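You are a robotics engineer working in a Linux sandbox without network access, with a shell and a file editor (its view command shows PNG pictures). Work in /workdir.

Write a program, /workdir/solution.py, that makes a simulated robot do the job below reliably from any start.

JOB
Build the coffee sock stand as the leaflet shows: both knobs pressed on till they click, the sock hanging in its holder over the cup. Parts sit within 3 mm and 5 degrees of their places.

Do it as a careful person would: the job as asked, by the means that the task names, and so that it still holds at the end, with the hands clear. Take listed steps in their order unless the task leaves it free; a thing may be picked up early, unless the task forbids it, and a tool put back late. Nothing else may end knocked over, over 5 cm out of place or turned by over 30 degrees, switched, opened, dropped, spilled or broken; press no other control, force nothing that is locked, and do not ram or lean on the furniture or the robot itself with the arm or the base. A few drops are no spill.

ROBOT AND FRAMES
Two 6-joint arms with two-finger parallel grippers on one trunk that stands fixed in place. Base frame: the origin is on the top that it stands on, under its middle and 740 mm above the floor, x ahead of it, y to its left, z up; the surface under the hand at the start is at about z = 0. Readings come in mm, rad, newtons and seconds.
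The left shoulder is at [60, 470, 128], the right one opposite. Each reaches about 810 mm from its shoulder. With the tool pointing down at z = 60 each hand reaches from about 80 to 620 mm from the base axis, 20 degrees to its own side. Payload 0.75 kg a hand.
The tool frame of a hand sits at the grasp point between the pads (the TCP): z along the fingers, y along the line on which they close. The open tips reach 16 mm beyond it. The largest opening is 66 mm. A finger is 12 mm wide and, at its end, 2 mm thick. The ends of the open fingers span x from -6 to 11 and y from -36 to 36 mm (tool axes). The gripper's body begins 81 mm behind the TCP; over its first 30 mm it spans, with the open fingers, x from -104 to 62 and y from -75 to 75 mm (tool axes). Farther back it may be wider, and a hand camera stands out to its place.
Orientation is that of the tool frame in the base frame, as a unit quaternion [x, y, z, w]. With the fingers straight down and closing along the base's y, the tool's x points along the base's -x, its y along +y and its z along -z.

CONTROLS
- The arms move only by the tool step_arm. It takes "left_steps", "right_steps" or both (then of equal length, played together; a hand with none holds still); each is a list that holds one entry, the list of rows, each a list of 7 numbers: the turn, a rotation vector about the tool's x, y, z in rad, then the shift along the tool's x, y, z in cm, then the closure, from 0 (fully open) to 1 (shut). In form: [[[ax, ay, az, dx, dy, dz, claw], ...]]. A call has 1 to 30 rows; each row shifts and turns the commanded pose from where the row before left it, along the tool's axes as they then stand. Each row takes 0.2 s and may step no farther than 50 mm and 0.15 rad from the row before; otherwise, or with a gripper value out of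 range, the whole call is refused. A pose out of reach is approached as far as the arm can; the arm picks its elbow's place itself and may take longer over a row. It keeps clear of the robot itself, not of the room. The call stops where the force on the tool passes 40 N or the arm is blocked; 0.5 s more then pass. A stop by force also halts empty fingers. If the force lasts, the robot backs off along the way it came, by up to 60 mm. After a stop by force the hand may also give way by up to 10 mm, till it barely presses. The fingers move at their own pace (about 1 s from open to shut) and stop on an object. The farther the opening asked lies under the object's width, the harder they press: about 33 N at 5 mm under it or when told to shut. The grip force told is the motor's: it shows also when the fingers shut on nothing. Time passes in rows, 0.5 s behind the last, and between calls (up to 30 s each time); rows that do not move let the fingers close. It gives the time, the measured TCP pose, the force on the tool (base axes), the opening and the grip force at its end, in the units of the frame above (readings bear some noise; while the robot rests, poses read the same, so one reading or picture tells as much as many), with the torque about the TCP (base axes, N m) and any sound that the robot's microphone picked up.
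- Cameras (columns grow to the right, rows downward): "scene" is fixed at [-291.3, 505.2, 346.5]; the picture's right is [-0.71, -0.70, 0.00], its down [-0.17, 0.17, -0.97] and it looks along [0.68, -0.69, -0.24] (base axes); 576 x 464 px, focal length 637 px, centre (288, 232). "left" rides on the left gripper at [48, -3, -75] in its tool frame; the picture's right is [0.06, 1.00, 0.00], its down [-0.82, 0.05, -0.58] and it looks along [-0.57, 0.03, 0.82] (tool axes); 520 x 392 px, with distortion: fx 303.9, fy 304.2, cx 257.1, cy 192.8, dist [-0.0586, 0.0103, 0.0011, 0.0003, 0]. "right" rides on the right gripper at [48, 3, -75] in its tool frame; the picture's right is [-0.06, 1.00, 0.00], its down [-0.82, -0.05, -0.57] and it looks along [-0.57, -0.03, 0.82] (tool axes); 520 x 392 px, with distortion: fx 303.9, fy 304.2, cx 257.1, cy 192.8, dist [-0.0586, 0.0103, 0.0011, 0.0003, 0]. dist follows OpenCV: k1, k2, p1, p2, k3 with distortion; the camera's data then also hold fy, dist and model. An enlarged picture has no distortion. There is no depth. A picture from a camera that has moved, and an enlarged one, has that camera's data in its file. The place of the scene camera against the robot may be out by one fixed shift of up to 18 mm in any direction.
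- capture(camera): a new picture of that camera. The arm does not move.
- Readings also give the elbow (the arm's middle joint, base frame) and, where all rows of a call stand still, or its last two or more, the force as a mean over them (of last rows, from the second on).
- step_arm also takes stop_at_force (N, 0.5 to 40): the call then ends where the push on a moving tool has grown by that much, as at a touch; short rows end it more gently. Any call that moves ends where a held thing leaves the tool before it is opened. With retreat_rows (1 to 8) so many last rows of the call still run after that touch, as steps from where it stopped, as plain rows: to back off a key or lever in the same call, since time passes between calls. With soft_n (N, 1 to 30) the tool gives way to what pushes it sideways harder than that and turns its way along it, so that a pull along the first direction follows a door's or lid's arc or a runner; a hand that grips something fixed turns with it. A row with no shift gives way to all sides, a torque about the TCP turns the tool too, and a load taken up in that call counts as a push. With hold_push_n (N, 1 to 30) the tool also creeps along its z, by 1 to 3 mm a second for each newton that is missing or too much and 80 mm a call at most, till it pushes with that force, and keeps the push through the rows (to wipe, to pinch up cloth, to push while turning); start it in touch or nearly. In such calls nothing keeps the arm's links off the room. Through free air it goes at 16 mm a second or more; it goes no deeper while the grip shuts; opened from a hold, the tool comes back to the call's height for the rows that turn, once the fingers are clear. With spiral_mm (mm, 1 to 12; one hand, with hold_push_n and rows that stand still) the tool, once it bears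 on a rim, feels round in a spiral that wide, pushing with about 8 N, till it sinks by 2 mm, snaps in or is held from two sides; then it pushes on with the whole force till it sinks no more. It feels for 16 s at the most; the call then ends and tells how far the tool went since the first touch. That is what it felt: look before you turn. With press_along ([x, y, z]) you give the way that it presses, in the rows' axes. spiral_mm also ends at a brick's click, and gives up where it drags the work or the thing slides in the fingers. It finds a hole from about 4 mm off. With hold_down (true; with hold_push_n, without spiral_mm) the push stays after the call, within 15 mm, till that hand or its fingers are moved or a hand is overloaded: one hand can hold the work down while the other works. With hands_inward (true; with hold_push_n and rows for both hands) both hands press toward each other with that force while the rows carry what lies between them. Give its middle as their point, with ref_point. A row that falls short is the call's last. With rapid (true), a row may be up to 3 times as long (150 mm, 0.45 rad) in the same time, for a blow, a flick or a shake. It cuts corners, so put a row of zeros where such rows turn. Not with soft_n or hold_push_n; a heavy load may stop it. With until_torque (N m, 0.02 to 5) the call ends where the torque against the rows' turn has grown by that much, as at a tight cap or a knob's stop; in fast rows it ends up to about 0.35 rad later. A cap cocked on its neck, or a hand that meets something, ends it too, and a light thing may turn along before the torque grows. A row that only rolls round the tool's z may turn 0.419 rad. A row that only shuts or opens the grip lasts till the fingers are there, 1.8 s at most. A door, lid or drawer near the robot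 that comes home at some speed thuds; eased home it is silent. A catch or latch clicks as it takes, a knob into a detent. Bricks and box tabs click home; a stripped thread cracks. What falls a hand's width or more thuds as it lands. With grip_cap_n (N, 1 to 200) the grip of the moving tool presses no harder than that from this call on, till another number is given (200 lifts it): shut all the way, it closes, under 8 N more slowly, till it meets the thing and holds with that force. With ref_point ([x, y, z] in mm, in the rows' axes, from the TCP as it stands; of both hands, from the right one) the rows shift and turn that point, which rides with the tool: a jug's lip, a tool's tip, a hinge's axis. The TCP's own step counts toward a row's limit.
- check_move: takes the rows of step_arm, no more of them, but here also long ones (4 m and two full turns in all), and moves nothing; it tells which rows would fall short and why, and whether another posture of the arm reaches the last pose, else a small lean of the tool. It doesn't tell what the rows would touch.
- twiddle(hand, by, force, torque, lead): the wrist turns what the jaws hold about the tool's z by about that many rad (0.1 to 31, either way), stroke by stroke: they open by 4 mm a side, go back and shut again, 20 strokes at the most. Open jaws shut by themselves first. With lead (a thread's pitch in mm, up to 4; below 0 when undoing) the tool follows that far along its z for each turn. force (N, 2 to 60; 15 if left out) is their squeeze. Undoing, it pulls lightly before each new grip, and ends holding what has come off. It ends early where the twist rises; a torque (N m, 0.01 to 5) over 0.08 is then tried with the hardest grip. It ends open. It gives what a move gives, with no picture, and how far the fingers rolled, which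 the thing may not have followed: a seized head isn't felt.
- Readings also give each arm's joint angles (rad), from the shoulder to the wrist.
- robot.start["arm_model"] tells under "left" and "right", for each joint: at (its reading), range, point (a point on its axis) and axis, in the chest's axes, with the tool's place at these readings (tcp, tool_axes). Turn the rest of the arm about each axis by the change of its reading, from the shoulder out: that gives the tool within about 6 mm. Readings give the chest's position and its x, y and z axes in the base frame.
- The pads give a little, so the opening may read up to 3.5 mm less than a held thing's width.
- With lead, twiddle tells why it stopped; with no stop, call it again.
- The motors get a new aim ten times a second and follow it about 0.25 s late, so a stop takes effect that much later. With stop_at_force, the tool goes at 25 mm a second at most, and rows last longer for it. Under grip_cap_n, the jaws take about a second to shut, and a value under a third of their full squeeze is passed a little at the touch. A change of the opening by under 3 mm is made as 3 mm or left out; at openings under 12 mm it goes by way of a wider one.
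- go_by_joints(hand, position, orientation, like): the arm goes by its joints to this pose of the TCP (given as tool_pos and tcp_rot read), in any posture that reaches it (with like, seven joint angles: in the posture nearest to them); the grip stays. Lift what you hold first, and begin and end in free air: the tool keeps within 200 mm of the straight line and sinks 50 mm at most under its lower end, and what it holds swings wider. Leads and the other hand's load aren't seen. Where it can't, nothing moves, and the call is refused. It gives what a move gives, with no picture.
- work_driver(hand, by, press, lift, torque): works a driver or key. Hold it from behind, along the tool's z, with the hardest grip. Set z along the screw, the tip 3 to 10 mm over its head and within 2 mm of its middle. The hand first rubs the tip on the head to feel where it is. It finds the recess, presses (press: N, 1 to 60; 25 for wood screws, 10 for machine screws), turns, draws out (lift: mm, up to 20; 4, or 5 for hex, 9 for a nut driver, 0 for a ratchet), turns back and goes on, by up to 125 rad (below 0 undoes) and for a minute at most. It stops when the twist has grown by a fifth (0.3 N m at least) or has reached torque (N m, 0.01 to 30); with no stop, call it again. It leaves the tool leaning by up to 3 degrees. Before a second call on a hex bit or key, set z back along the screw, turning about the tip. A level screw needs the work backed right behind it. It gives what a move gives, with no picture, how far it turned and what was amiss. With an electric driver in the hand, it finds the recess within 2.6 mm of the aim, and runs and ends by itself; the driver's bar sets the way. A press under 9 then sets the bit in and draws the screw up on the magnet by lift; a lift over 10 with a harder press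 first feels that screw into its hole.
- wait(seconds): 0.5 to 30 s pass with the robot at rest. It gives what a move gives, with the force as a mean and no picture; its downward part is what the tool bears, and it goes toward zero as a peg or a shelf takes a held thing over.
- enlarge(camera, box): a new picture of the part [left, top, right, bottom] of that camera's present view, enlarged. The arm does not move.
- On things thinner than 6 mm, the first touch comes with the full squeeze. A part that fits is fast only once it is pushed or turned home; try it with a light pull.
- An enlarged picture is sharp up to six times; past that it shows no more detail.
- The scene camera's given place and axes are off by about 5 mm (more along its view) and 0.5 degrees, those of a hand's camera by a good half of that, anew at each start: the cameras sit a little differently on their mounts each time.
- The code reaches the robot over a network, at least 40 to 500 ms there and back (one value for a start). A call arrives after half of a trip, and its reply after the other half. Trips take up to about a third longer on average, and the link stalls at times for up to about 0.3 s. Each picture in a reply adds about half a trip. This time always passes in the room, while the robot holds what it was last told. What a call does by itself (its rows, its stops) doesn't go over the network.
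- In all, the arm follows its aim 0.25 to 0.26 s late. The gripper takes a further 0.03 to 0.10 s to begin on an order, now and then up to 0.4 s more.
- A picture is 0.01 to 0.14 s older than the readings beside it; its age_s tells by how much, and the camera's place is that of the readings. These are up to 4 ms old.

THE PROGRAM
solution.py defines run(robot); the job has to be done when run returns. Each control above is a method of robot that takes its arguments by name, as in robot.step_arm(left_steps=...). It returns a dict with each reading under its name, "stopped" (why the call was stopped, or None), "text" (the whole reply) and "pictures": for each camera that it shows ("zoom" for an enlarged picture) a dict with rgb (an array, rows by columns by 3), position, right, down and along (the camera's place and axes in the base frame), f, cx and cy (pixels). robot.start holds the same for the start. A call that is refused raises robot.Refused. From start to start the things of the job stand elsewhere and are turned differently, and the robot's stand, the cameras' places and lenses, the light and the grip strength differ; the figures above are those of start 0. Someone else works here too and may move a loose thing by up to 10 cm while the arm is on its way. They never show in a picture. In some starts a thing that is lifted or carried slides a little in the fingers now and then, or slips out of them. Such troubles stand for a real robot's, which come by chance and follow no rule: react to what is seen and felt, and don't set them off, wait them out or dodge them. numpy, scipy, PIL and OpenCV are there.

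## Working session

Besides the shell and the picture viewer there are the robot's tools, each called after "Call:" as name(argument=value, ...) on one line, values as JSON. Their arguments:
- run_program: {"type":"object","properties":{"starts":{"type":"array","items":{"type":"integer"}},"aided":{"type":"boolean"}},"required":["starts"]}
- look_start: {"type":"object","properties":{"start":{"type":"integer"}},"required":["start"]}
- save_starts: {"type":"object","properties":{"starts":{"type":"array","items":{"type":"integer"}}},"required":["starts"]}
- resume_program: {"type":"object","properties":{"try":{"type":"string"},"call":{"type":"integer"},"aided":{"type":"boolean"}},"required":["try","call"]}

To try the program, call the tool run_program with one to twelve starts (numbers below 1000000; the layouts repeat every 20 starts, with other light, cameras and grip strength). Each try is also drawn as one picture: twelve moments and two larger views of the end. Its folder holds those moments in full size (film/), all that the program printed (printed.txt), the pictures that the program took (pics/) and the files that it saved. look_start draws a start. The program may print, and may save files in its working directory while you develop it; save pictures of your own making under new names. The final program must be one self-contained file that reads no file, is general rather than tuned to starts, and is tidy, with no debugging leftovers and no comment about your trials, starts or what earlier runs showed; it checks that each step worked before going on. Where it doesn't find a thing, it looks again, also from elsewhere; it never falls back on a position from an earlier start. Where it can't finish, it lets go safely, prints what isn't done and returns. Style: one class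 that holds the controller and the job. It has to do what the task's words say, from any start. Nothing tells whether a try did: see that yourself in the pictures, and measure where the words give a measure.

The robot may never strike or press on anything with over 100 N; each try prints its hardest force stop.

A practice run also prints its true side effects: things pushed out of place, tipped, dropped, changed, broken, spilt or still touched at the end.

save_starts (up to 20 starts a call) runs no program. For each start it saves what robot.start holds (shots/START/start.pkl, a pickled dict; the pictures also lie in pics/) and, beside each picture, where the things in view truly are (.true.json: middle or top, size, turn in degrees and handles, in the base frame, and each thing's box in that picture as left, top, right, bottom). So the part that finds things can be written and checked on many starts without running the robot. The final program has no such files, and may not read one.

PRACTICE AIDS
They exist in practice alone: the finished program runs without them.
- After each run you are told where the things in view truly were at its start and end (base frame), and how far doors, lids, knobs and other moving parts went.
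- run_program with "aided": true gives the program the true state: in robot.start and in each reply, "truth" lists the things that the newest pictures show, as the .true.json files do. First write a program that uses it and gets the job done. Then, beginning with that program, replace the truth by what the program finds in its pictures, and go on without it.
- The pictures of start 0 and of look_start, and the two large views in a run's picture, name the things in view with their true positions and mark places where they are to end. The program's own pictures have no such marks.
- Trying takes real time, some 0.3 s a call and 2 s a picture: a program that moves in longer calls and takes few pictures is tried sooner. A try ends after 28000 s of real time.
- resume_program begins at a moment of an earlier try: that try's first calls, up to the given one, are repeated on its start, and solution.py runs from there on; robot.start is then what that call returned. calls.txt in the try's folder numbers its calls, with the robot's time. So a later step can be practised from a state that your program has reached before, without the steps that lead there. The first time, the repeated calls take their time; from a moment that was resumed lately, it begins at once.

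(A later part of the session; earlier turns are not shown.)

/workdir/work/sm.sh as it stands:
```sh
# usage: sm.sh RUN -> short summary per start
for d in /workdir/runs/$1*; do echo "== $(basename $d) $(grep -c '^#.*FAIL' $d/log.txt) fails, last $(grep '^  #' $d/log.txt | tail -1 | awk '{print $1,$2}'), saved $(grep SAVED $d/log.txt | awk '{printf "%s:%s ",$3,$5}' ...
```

Call:
run_program(starts=[20,21,22,30], aided=true)

```text
start 20: the program ran to its end; ended at 738 s after 381 calls; force stops 0; side effects: drip top is still touched; picture: runs/024_start20/film.png
truly, at the start (base frame, mm): sock stand base middle [334.0, -108.0, 18.0], turned -91.0 degrees; turned post middle [350.0, 195.0, 121.0], turned -90.0 degrees; turned post middle [350.0, 120.0, 121.0], turned -90.0 degrees; sock holder middle [236.0, -350.0, 26.0], turned -86.0 degrees; coffee sock middle [350.0, -330.0, 71.0], turned -86.0 degrees; little enamel cup middle [276.0, 79.0, 39.0], turned -95.0 degrees; post knob middle [225.0, 205.0, 24.0], turned -90.0 degrees; post knob middle [283.0, 205.0, 24.0], turned -90.0 degrees; post board middle [290.0, 140.0, 15.0], turned -90.0 degrees; sock board middle [291.0, -346.0, 55.0], turned -86.0 degrees; sock stand leaflet middle [576.0, -15.0, 133.0], turned -85.0 degrees
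truly, at the end (base frame, mm): sock stand base middle [141.0, 24.0, 18.0], turned -117.0 degrees; turned post middle [106.0, -42.0, 121.0], turned -84.0 degrees; turned post middle [165.0, 119.0, 127.0], turned -108.0 degrees; sock holder middle [281.0, 1.0, 279.0], turned 15.0 degrees; coffee sock middle [363.0, 71.0, 71.0], turned -2.0 degrees; little enamel cup middle [157.0, 24.0, 59.0], turned -3.0 degrees; post knob middle [202.0, 287.0, 24.0], turned -90.0 degrees; post knob middle [260.0, 287.0, 24.0], turned -90.0 degrees; sock board middle [372.0, 12.0, 55.0], turned 0.0 degrees; sock stand leaflet middle [602.0, -5.0, 133.0], turned -80.0 degrees; post board middle [266.0, 223.0, 15.0], turned -90.0 degrees
the base is no longer where it was; trying again
the right arm was stopped: stopped in row 1 (right hand): the arm was blocked (forearm on the other arm); the commanded pose is now the measured one; trying again
the right arm was stopped: stopped in row 14 (right hand): the arm was blocked; the commanded pose is now the measured one; trying again
^
Refused: row 1 steps farther than a row can; nothing moved

start 21: the program ran to its end; ended at 530 s after 379 calls; force stops 1, the hardest at 41 N; side effects: drip top is still touched; picture: runs/024_start21/film.png
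truly, at the start (base frame, mm): sock stand base middle [222.0, -8.0, 18.0], turned -174.0 degrees; turned post middle [298.0, 239.0, 121.0], turned -90.0 degrees; turned post middle [298.0, 164.0, 121.0], turned -90.0 degrees; sock holder middle [199.0, -292.0, 26.0], turned -79.0 degrees; coffee sock middle [310.0, -260.0, 71.0], turned -79.0 degrees; little enamel cup middle [193.0, 141.0, 39.0], turned -90.0 degrees; post knob middle [173.0, 249.0, 24.0], turned -90.0 degrees; post knob middle [231.0, 249.0, 24.0], turned -90.0 degrees; post board middle [238.0, 184.0, 15.0], turned -90.0 degrees; sock stand leaflet middle [518.0, 76.0, 133.0], turned -95.0 degrees; sock board middle [253.0, -282.0, 55.0], turned -79.0 degrees
truly, at the end (base frame, mm): sock stand base middle [241.0, -22.0, 18.0], turned -147.0 degrees; turned post middle [178.0, -63.0, 121.0], turned -113.0 degrees; turned post middle [304.0, 19.0, 121.0], turned -136.0 degrees; sock holder middle [241.0, -44.0, 263.0], turned 18.0 degrees; coffee sock middle [218.0, -188.0, 26.0], turned -73.0 degrees; little enamel cup middle [259.0, -28.0, 59.0], turned -25.0 degrees; post knob middle [172.0, 252.0, 24.0], turned -90.0 degrees; post knob middle [230.0, 252.0, 24.0], turned -90.0 degrees; sock board middle [253.0, -236.0, 55.0], turned -68.0 degrees; sock stand leaflet middle [518.0, 76.0, 133.0], turned -95.0 degrees; post board middle [237.0, 187.0, 15.0], turned -90.0 degrees
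the right arm was stopped: stopped in row 25 (right hand): the force on the tool passed its limit at 41 N (the readings are from after the stop) (hand on the other arm); the commanded pose is now the measured one; trying again
the place for the holder is not seen; trying again
the place for the holder is not seen; trying again
the place for the holder is not seen; trying again
the place for the holder is not seen; trying again
the place for the holder is not seen; trying again
ine 1606, in persist
    raise RuntimeError(f"the {thing.name} could not be put in its place")
RuntimeError: the holder could not be put in its place

start 22: the program ran to its end; ended at 850 s after 575 calls; force stops 0; side effects: none; picture: runs/024_start22/film.png
truly, at the start (base frame, mm): sock stand base middle [320.0, -5.0, 18.0], turned -10.0 degrees; turned post middle [400.0, 295.0, 121.0], turned -90.0 degrees; turned post middle [400.0, 220.0, 121.0], turned -90.0 degrees; sock holder middle [304.0, -242.0, 26.0], turned -85.0 degrees; coffee sock middle [417.0, -221.0, 71.0], turned -85.0 degrees; little enamel cup middle [315.0, 222.0, 39.0], turned 103.0 degrees; post knob middle [275.0, 305.0, 24.0], turned -90.0 degrees; post knob middle [333.0, 305.0, 24.0], turned -90.0 degrees; sock board middle [359.0, -238.0, 55.0], turned -85.0 degrees; post board middle [340.0, 240.0, 15.0], turned -90.0 degrees; sock stand leaflet middle [674.0, 102.0, 133.0], turned -97.0 degrees
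truly, at the end (base frame, mm): sock stand base middle [240.0, -1.0, 18.0], turned 20.0 degrees; turned post middle [169.0, -26.0, 121.0], turned -149.0 degrees; turned post middle [310.0, 24.0, 121.0], turned -144.0 degrees; sock holder middle [240.0, -1.0, 211.0], turned 20.0 degrees; coffee sock middle [265.0, -23.0, 178.0], turned -42.0 degrees; little enamel cup middle [251.0, -15.0, 59.0], turned -47.0 degrees; post knob middle [169.0, -26.0, 231.0], turned -179.0 degrees; post knob middle [310.0, 24.0, 231.0], turned 6.0 degrees; post board middle [340.0, 240.0, 15.0], turned -90.0 degrees; sock board middle [358.0, -239.0, 55.0], turned -85.0 degrees
no way to take the knob to its place; trying again
the right arm was stopped: stopped in row 10 (right hand): the held thing left the tool; the commanded pose is now the measured one; trying again

start 30: the program ran to its end; ended at 652 s after 382 calls; force stops 0; side effects: drip knob1 is still touched; picture: runs/024_start30/film.png
truly, at the start (base frame, mm): sock stand base middle [273.0, -11.0, 18.0], turned -29.0 degrees; turned post middle [350.0, 295.0, 121.0], turned -90.0 degrees; turned post middle [350.0, 220.0, 121.0], turned -90.0 degrees; sock holder middle [221.0, -289.0, 26.0], turned -87.0 degrees; coffee sock middle [351.0, -297.0, 68.0], turned 78.0 degrees; little enamel cup middle [245.0, 196.0, 39.0], turned -90.0 degrees; post knob middle [235.0, 277.0, 24.0], turned -77.0 degrees; post knob middle [283.0, 305.0, 24.0], turned -90.0 degrees; post board middle [290.0, 240.0, 15.0], turned -90.0 degrees; sock board middle [276.0, -286.0, 55.0], turned -87.0 degrees; sock stand leaflet middle [607.0, 101.0, 133.0], turned -91.0 degrees
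truly, at the end (base frame, mm): sock stand base middle [244.0, -22.0, 18.0], turned 17.0 degrees; turned post middle [173.0, -44.0, 121.0], turned -132.0 degrees; turned post middle [314.0, -1.0, 146.0], turned -95.0 degrees; sock holder middle [281.0, -67.0, 235.0], turned 62.0 degrees; coffee sock middle [351.0, -297.0, 68.0], turned 78.0 degrees; little enamel cup middle [254.0, -34.0, 59.0], turned -51.0 degrees; post knob middle [235.0, 277.0, 24.0], turned -77.0 degrees; post knob middle [316.0, 0.0, 256.0], turned 74.0 degrees; post board middle [290.0, 240.0, 15.0], turned -90.0 degrees; sock stand leaflet middle [607.0, 101.0, 133.0], turned -91.0 degrees; sock board middle [276.0, -286.0, 55.0], turned -87.0 degrees
truly, parts that move: brown mailer right inner wall turns from 90 (shut) to 0 (open) degrees: 0 at the start, 0 to 0 on the way, 0 at the end
the left hand does not reach there; trying again
the place for the knob is not seen; trying again
the place for the knob is not seen; trying again
the place for the knob is not seen; trying again
the place for the knob is not seen; trying again
the place for the knob is not seen; trying again
 line 1606, in persist
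    raise RuntimeError(f"the {thing.name} could not be put in its place")
RuntimeError: the knob could not be put in its place
```

```bash
cd /workdir/work; sh sm.sh 024
```

```text
== 024_start20 22 fails, last #380 t737, saved 0:35 1:111 2:193 3:251 4:331 
TROUBLE RuntimeError: the base is no longer where it was ['set_base', 'take']
  #374 t725 r 53 settle [215.5  88.9 140.2] lag [0 0 0 0 0 0] F [4 5 5] w 13.8 [('the right forearm leant on something, up to 7 N', ''), ('stops so far', 1)]  STOP stoppe
TROUBLE RuntimeError: the right arm was stopped: stopped in row 1 (right hand): the arm was blocked (forearm on the other arm); the commanded pose is now the measured one
  #380 t737 r 14 travel [308.2 -33.5 278.9] lag [0 0 0 0 0 0] F [3 5 4] w 13.1 [('the right forearm leant on something, up to 5 N', ''), ('stops so far', 2)]  STOP stoppe
TROUBLE RuntimeError: the right arm was stopped: stopped in row 14 (right hand): the arm was blocked; the commanded pose is now the measured one ['install', 'seat_load', 
  #380 t737 l 3 relax [193.9  33.6 310.3] lag [ 511 -335   28  -43  928   38] F [ 0 -2  2] w 0.0 [('the right forearm leant on something, up to 5 N', ''), ('stops so far'
RuntimeError: the right arm was stopped: stopped in row 14 (right hand): the arm was blocked; the commanded pose is now the measured one
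    P('TROUBLE',traceback.format_exc().strip().split('\n')[-1],[f.name for f in traceback.extract_tb(sys.exc_info()[2])][1:]); super().recover()
== 024_start21 37 fails, last #378 t530, saved 0:52 1:85 2:166 3:269 4:304 
  #331 t464 r 94 settle [240.1  74.1 243.2] lag [0 0 0 0 0 0] F [2 5 8] w 13.3 [('stops so far', '1, the hardest at 41 N')]  STOP stopped in row 25 (right hand): the forc
TROUBLE RuntimeError: the right arm was stopped: stopped in row 25 (right hand): the force on the tool passed its limit at 41 N (the readings are from after the stop) (ha
TROUBLE RuntimeError: the place for the holder is not seen ['install', 'seat_load']
TROUBLE RuntimeError: the place for the holder is not seen ['install', 'seat_load']
TROUBLE RuntimeError: the place for the holder is not seen ['install', 'seat_load']
TROUBLE RuntimeError: the place for the holder is not seen ['install', 'seat_load']
TROUBLE RuntimeError: the place for the holder is not seen ['install', 'seat_load']
RuntimeError: the holder could not be put in its place
== 024_start22 23 fails, last #575 t850, saved 0:38 1:96 2:167 3:241 4:321 5:395 6:438 7:494 
TROUBLE RuntimeError: no way to take the knob to its place ['install']
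  #507 t741 r 17 glide [ 414.7 -253.1  201.2] lag [0 0 0 0 0 0] F [1 0 2] w 0.0   STOP stopped in row 10 (right hand): the held thing left the tool; the commanded pose is
TROUBLE RuntimeError: the right arm was stopped: stopped in row 10 (right hand): the held thing left the tool; the commanded pose is now the measured one ['install', 'tak
== 024_start30 41 fails, last #381 t652, saved 0:43 1:73 2:132 3:172 4:210 5:254 
TROUBLE RuntimeError: the left hand does not reach there ['install', 'seat_load', 'let_go', 'draw_back', 'glide']
TROUBLE RuntimeError: the place for the knob is not seen ['install', 'seat_load']
TROUBLE RuntimeError: the place for the knob is not seen ['install', 'seat_load']
TROUBLE RuntimeError: the place for the knob is not seen ['install', 'seat_load']
TROUBLE RuntimeError: the place for the knob is not seen ['install', 'seat_load']
TROUBLE RuntimeError: the place for the knob is not seen ['install', 'seat_load']
RuntimeError: the knob could not be put in its place
```

```bash
cd /workdir/work; awk '/SAVED 4/,0' ../runs/024_start21/log.txt | sed -E 's/ su-1 \[0\. 0\. 0\.\] \[0\. 0\. 0\.\]//' | cut -c1-150 | head -60
```

```text
=== SAVED 4 call 304
  #305 t406 r 10 travel [ 159.2 -349.   145.7] lag [16 10 -4 -5  4  9] F [5 3 4] w 65.9   
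#306 R holder ok s0.85 n395 sl18 su1 [-0.1 -0.5  0.1] [-0.5  0.8  3. ] -> (195.2 -291.4 19.4) y100.3 t0.5 T(199 -292 26 -79 0)
PLAN holder right cost 0.3 az -60 dip 75 [ 1.2 -1.6  2.3 -0.2  1.   2.5] az 36 dip 75 [ 1.1 -1.3  1.3 -0.1  1.3  0.5] 0.2s
  #307 t409 r 7 set_width [ 158.4 -349.2  145. ] lag [ 21  12  -6 -12   4  26] F [3 4 3] w 33.9   
  #308 t415 r 27 travel [ 150.2 -296.2   91.4] lag [  1  23 -17   4   5   6] F [-1 -6  0] w 33.9   
#309 R holder ok s0.81 n322 sl9 su1 [0.  0.7 0.1] [-1.1 -0.1 -0.5] -> (194.9 -291.5 19.3) y100.3 t0.2 T(199 -292 26 -79 0)
  #310 t417 r 4 glide [ 155.3 -303.1   60.5] lag [ -4  23   2   7  -1 -12] F [0 1 5] w 33.9   
#311 R holder ok s0.76 n286 sl5 su1 [ 0.1  0.3 -0. ] [0.1 0.5 0.5] -> (195.1 -291.3 19.6) y100.3 t0.2 T(199 -292 26 -79 0)
  #312 t418 r 2 settle [ 155.3 -306.3   55.3] lag [ -4  23  -1   5   3 -12] F [-1  1  5] w 33.9   
  #313 t420 r 5 glide [ 159.2 -310.3   37. ] lag [-4 22  0  4  3 -4] F [-1  1  4] w 33.9   
  #314 t421 r 2 settle [ 159.2 -311.3   33.9] lag [  0  20  -2   7   8 -12] F [-2  0  3] w 33.9   
  #315 t424 r 7 set_width [ 159.2 -311.3   33.9] lag [ 0 20 -2  7  8 -9] F [0 0 3] w 13.8   
  #316 t425 r 3 relax [ 159.2 -311.3   33.9] lag [ 0  9 -2  3  3 -4] F [0 0 2] w 13.8   
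  #317 t426 r 5 glide [ 158.6 -313.1   61.6] lag [  2  -3 -18   3  17  -2] F [ 0  0 -8] w 13.8   
#318 R holder ok s0.62 n185 sl9 su1 [ 0.2  0.2 -2.6] [ 0.4 -1.7  0.1] -> (195.2 -294.4 47.4) y97.9 t0.5 T(199 -296 53 -82 0)
  #320 t430 r 36 travel [ 139.8 -371.7   88.9] lag [  -58   722 -1306    87   168 -1885] F [1 7 0] w 13.8   
#321 R holder ok s0.72 n172 sl3 su1 [-0.4  0.1 -0.3] [-0.1 -0.   0.3] -> (176.4 -353.1 75.0) y97.6 t0.6 T(181 -354 81 -82 1)
  #322 t432 l 7 set_width [218.5 311.4 333.2] lag [-7 -1 -2  3  5 -7] F [ 3 -4  4] w 0.0   
  #323 t435 l 11 travel [194.2  78.4 294.4] lag [ 1 13  1 -6 -5  3] F [0 0 4] w 0.0   
#324 L post ok s0.88 n166 sl10 su22 [ 3.7  1.1 -0.6] [ 1.3  0.9 -4.5] -> (307.5 -25.2 30.0) y-53.1 t0.7 T(311 -26 121 -146 0)
#324 L post ok s0.78 n127 sl7 su9 [-1.6 -0.2  0.2] [1.  1.1 3.9] -> (165.6 -73.5 30.8) y-41.6 t0.5 T(169 -73 121 -134 0)
  #327 t451 r 67 glide [ 270.3 -490.3  132.8] lag [  656  1520 -2547   637   548 -1435] F [7 6 1] w 13.7   
#328 R holder FAIL s0.00 n0 sl2 -> (253.6 -471.8 97.4) y-163.5 t36.9 T(258 -467 103 15 35)
#328 R holder FAIL s0.00 n0 sl18 -> (253.6 -471.8 97.4) y-163.5 t36.9 T(258 -467 103 15 35)
#329 L post ok s0.88 n167 sl3 su17 [1.5 1.3 0.1] [-0.4 -1.1 -3.2] -> (307.4 -24.7 30.0) y-50.7 t1.1 T(311 -26 121 -146 0)
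#329 L post ok s0.86 n140 sl4 su21 [-0.9 -0.3  0.1] [-0.2  2.3  3.1] -> (165.5 -73.7 31.2) y-45.0 t0.6 T(169 -73 121 -134 0)
#329 L holder ok s0.78 n115 sl9 su10 [ 1.9 -0.4 -1.3] [ 1.8 -2.9  1.2] -> (255.3 -471.3 98.7) y-164.0 t36.7 T(258 -467 103 15 35)
  #331 t464 r 94 settle [240.1  74.1 243.2] lag [0 0 0 0 0 0] F [2 5 8] w 13.3 [('stops so far', '1, the hardest at 41 N')]  STOP stopped in row 25 (r
TROUBLE RuntimeError: the right arm was stopped: stopped in row 25 (right hand): the force on the tool passed its limit at 41 N (the readings are from
  #332 t465 l 3 relax [197.3  88.3 297.1] lag [ -4   9  -3 -15 -14   6] F [ 1 -3 -1] w 0.0 [('stops so far', '1, the hardest at 41 N')]  
  #333 t468 l 11 travel [221.6 310.5 333.2] lag [-28   8   0  11 -10 -21] F [ 0 -1 -4] w 0.0 [('stops so far', '1, the hardest at 41 N')]  
  #334 t469 r 3 relax [239.9  73.4 241.1] lag [ 0  0 -5  0  0 -4] F [2 7 4] w 13.3 [('stops so far', '1, the hardest at 41 N')]  
#335 R holder FAIL s0.87 n194 sl3 su66 [-0.9  3.4 -0.3] [-1.2 -0.9  2.7] -> (206.9 77.5 213.3) y-104.4 t25.7 T(206 74 221 75 23)
#335 R holder ok s0.83 n193 sl19 su0 [-0.9  3.5 -0.1] [-1.2 -0.9  2.7] -> (205.7 76.6 216.0) y-105.7 t22.3 T(206 74 221 75 23)
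  #336 t473 r 15 travel [262.7 -81.  263.1] lag [  0 -15  -4   0   8   8] F [ 4 11  2] w 13.3 [('stops so far', '1, the hardest at 41 N')]  
#337 R holder ok s0.83 n188 sl3 su1 [ 0.3 -0.   0.1] [-0.2 -0.  -0.1] -> (237.5 -49.6 249.2) y-161.4 t0.5 T(239 -50 255 19 1)
  #338 t477 l 12 travel [188.5  78.4 294.7] lag [ -6  35   4  -7 -21   0] F [0 1 4] w 0.0 [('stops so far', '1, the hardest at 41 N')]  
#339 L post FAIL s0.06 n14 sl9 -> (307.6 -24.1 29.2) y-51.0 t1.1 T(304 19 121 -136 0)
#339 L post FAIL s0.05 n11 sl21 -> (307.6 -24.1 29.2) y-51.0 t1.1 T(304 19 121 -136 0)
#339 L post FAIL s0.88 n146 sl9 su73 [-0.4 -0.1  0.8] [ 9.9 14.6  2. ] -> (165.4 -73.4 31.0) y-45.0 t0.6 T(178 -63 121 -113 0)
#339 L post ok s0.88 n144 sl21 su7 [-0.5 -0.1  1.5] [ 9.9 14.1  2. ] -> (173.7 -62.1 31.3) y-44.9 t1.2 T(178 -63 121 -113 0)
TROUBLE RuntimeError: the place for the holder is not seen ['install', 'seat_load']
  #340 t480 l 3 relax [188.1  79.5 292.9] lag [ -3   9   4  -4 -12   0] F [ 2 -7  2] w 0.0 [('stops so far', '1, the hardest at 41 N')]  
  #341 t482 l 11 travel [223.3 313.8 333.6] lag [-31  10  -2  11  -9 -22] F [ 0 -1 -6] w 0.0 [('stops so far', '1, the hardest at 41 N')]  
  #342 t484 r 3 relax [262.4 -81.6 261.8] lag [ 0 -9 -8  0  3  0] F [4 8 3] w 13.3 [('stops so far', '1, the hardest at 41 N')]  
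#343 R holder ok s0.82 n183 sl3 su0 [ 0.1 -0.1  0.1] [-0.1  0.  -0.2] -> (237.2 -50.1 247.8) y-161.6 t0.6 T(239 -50 253 19 1)
  #344 t485 r 2 travel [266.7 -77.2 270.3] lag [  0  21 -23   0  10  -7] F [-3 -9 -7] w 13.3 [('stops so far', '1, the hardest at 41 N')]  
#345 R holder ok s0.88 n199 sl3 su0 [-0.   0.   0.1] [ 0.  -0.1  0. ] -> (241.8 -45.6 256.3) y-161.6 t0.3 T(243 -45 262 19 1)
  #346 t488 l 11 travel [191.2  83.1 294.3] lag [ -7  36   4 -10 -17   6] F [ 0 -1  2] w 0.0 [('stops so far', '1, the hardest at 41 N')]  
#347 L post FAIL s0.05 n11 sl9 -> (307.6 -24.1 29.2) y-51.0 t1.1 T(304 19 121 -136 0)
#347 L post FAIL s0.08 n17 sl21 -> (307.6 -24.1 29.2) y-51.0 t1.1 T(304 19 121 -136 0)
#347 L post ok s0.92 n150 sl12 su1 [-0.  -0.3  0.2] [1.9 1.7 1.6] -> (174.5 -61.2 31.5) y-44.8 t1.1 T(178 -63 121 -113 0)
#348 R post FAIL s0.24 n18 sl10 -> (307.6 -24.1 29.2) y-51.1 t1.1 T(304 19 121 -136 0)
#348 R post FAIL s0.15 n12 sl21 -> (307.6 -24.1 29.2) y-51.1 t1.1 T(304 19 121 -136 0)
TROUBLE RuntimeError: the place for the holder is not seen ['install', 'seat_load']
  #349 t491 l 3 relax [192.   84.8 291.7] lag [ -6   9   2  -3 -10  -2] F [ 0 -6  1] w 0.0 [('stops so far', '1, the hardest at 41 N')]  
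  #350 t494 l 11 travel [223.5 313.6 334.8] lag [-34  11  -1  11  -7 -25] F [ 1 -1 -5] w 0.0 [('stops so far', '1, the hardest at 41 N')]  
  #351 t495 r 3 relax [266.8 -77.2 270.3] lag [ 0  9 -6  0  3 -4] F [2 5 4] w 13.3 [('stops so far', '1, the hardest at 41 N')]  
#352 R holder ok s0.85 n194 sl2 su0 [-0.1 -0.   0. ] [-0.  -0.1 -0. ] -> (241.8 -45.6 256.2) y-161.6 t0.3 T(243 -46 262 19 1)
```

```bash
cd /workdir/work; awk '/SAVED 4/,0' ../runs/024_start20/log.txt | sed -E 's/ su-1 \[0\. 0\. 0\.\] \[0\. 0\. 0\.\]//' | cut -c1-150 | head -66 | tail -50
```

```text
  #347 t655 r 31 travel [ 160.9 -393.7   88.6] lag [  395   891 -1407   -18   555 -1504] F [5 1 0] w 13.6   
#348 R holder ok s0.82 n191 sl3 su0 [ 0.1 -0.2  0.1] [ 0.   0.1 -0. ] -> (198.9 -377.5 75.7) y90.9 t2.3 T(203 -375 83 -88 2)
  #349 t659 l 7 set_width [221.  309.7 333.3] lag [ 2 -6 12  1 -6  7] F [ 3 -4  3] w 0.0   
  #350 t662 l 13 travel [196.8  32.3 294.8] lag [  4  10  11 -15 -14  10] F [1 0 4] w 0.0   
#351 L post ok s0.86 n158 sl10 su14 [ 3.2  0.7 -0.4] [ 0.8  1.7 -4.6] -> (307.1 -80.1 29.9) y-69.2 t0.9 T(307 -75 121 -160 0)
#351 L post ok s0.87 n148 sl6 su9 [-1.1 -0.6  0.1] [ 1.2 -1.7  3.9] -> (166.3 -129.9 30.9) y-41.0 t0.3 T(166 -126 121 -132 0)
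  #354 t681 r 72 glide [ 358.3 -335.8   33.4] lag [ 1033   870 -2172   -88  1308  -845] F [-4 -6  5] w 13.4   
#355 R holder FAIL s0.00 n0 sl2 -> (330.6 -304.5 22.0) y-161.3 t4.6 T(334 -300 29 17 4)
#355 R holder FAIL s0.00 n0 sl19 -> (330.6 -304.5 22.0) y-161.3 t4.6 T(334 -300 29 17 4)
#356 L post ok s0.81 n149 sl3 su6 [1.2 1.1 0.2] [-0.4 -0.5 -2.5] -> (307.2 -79.5 29.4) y-70.5 t1.0 T(307 -75 121 -160 0)
#356 L post ok s0.94 n160 sl4 su6 [-1.2 -0.3 -0. ] [1.  1.  2.6] -> (166.4 -130.1 31.0) y-41.0 t0.6 T(166 -126 121 -132 0)
#356 L holder FAIL s0.56 n65 sl7 su65 [ 1.8 -4.2 -1.9] [ 3.6 -2.9  2.2] -> (330.6 -304.4 21.9) y-161.3 t4.7 T(334 -300 29 17 4)
#356 L holder FAIL s0.57 n66 sl19 -> (330.6 -304.4 21.9) y-161.3 t4.7 T(334 -300 29 17 4)
  #358 t693 r 41 settle [297.7 -52.2 115.8] lag [ 1110   312 -1283  -259  1159  -703] F [ -8 -14  -3] w 13.1   
  #361 t707 r 69 settle [170.9  45.5 182. ] lag [ 1225    64 -1120 -1594  1564 -1628] F [6 0 2] w 13.0   
  #363 t709 r 46 settle [170.9  45.7 182. ] lag [ 1110    64 -1505 -2005  2499 -2305] F [6 0 1] w 13.0   
  #365 t712 r 46 settle [166.   47.4 178.1] lag [  989    60 -1899 -2418  3438 -2977] F [4 5 4] w 13.0   
  #367 t714 r 46 settle [166.   47.4 178.1] lag [  872    60 -2297 -2831  4389 -3638] F [4 5 4] w 13.0   
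  #369 t717 r 46 settle [172.8  66.  166.8] lag [  748    -8 -2577 -3207  5381 -4262] F [ 1 -2  0] w 13.1   
  #371 t721 r 47 settle [211.2  89.3 143.3] lag [  591   -83 -2891 -3285  6527 -4776] F [4 6 8] w 13.6   
  #373 t724 r 53 settle [212.6  90.  139.9] lag [  432   -85 -3420 -3407  7746 -5419] F [ 2 -3  4] w 13.8 [('the right forearm leant on something, up 
  #374 t725 r 53 settle [215.5  88.9 140.2] lag [0 0 0 0 0 0] F [4 5 5] w 13.8 [('the right forearm leant on something, up to 7 N', ''), ('stops so fa
TROUBLE RuntimeError: the right arm was stopped: stopped in row 1 (right hand): the arm was blocked (forearm on the other arm); the commanded pose is 
  #375 t726 l 3 relax [194.7  33.3 291.6] lag [  2   8   5  -6 -10   8] F [ 0  2 -1] w 0.0 [('stops so far', 1)]  
  #376 t728 l 15 travel [193.2  35.2 304.7] lag [ 511 -335   16  -41  926   38] F [ -2  10 -10] w 0.0 [('the right forearm leant on something, up to 4
  #377 t730 r 3 relax [215.8  88.9 141. ] lag [ 2  0  2 -5  0  0] F [1 1 2] w 13.8 [('the right forearm leant on something, up to 4 N', ''), ('stops s
#378 R holder FAIL s0.14 n32 sl3 -> (209.6 131.2 134.1) y163.1 t17.0 T(210 128 148 -17 52)
#378 R holder FAIL s0.12 n45 sl19 -> (209.6 131.2 134.1) y163.1 t17.0 T(210 128 148 -17 52)
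#379 R holder FAIL s0.17 n61 sl33 -> (209.6 131.2 134.1) y163.1 t17.0 T(210 128 148 -17 52)
#379 R holder FAIL s0.19 n49 sl38 -> (209.6 131.2 134.1) y163.1 t17.0 T(210 128 148 -17 52)
  #380 t737 r 14 travel [308.2 -33.5 278.9] lag [0 0 0 0 0 0] F [3 5 4] w 13.1 [('the right forearm leant on something, up to 5 N', ''), ('stops so fa
TROUBLE RuntimeError: the right arm was stopped: stopped in row 14 (right hand): the arm was blocked; the commanded pose is now the measured one ['ins
  #380 t737 l 3 relax [193.9  33.6 310.3] lag [ 511 -335   28  -43  928   38] F [ 0 -2  2] w 0.0 [('the right forearm leant on something, up to 5 N', 
Traceback (most recent call last):
  File "solution.py", line 1600, in persist
    step(*details)
    ~~~~^^^^^^^^^^
  File "solution.py", line 1540, in install
    self.seat_load(arm, seat, spin)
    ~~~~~~~~~~~~~~^^^^^^^^^^^^^^^^^
  File "solution.py", line 1482, in seat_load
    self.travel(arm, goal(seat.rise))
    ~~~~~~~~~~~^^^^^^^^^^^^^^^^^^^^^^
  File "solution.py", line 1136, in travel
    return self.steer(arm, sweep(arm, stops, 25.0, eased=True))
           ~~~~~~~~~~^^^^^^^^^^^^^^^^^^^^^^^^^^^^^^^^^^^^^^^^^^
  File "solution.py", line 1052, in steer
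    self.send(arm, aims + aims[-1:])
    ~~~~~~~~~^^^^^^^^^^^^^^^^^^^^^^^
  File "solution.py", line 1664, in send
```

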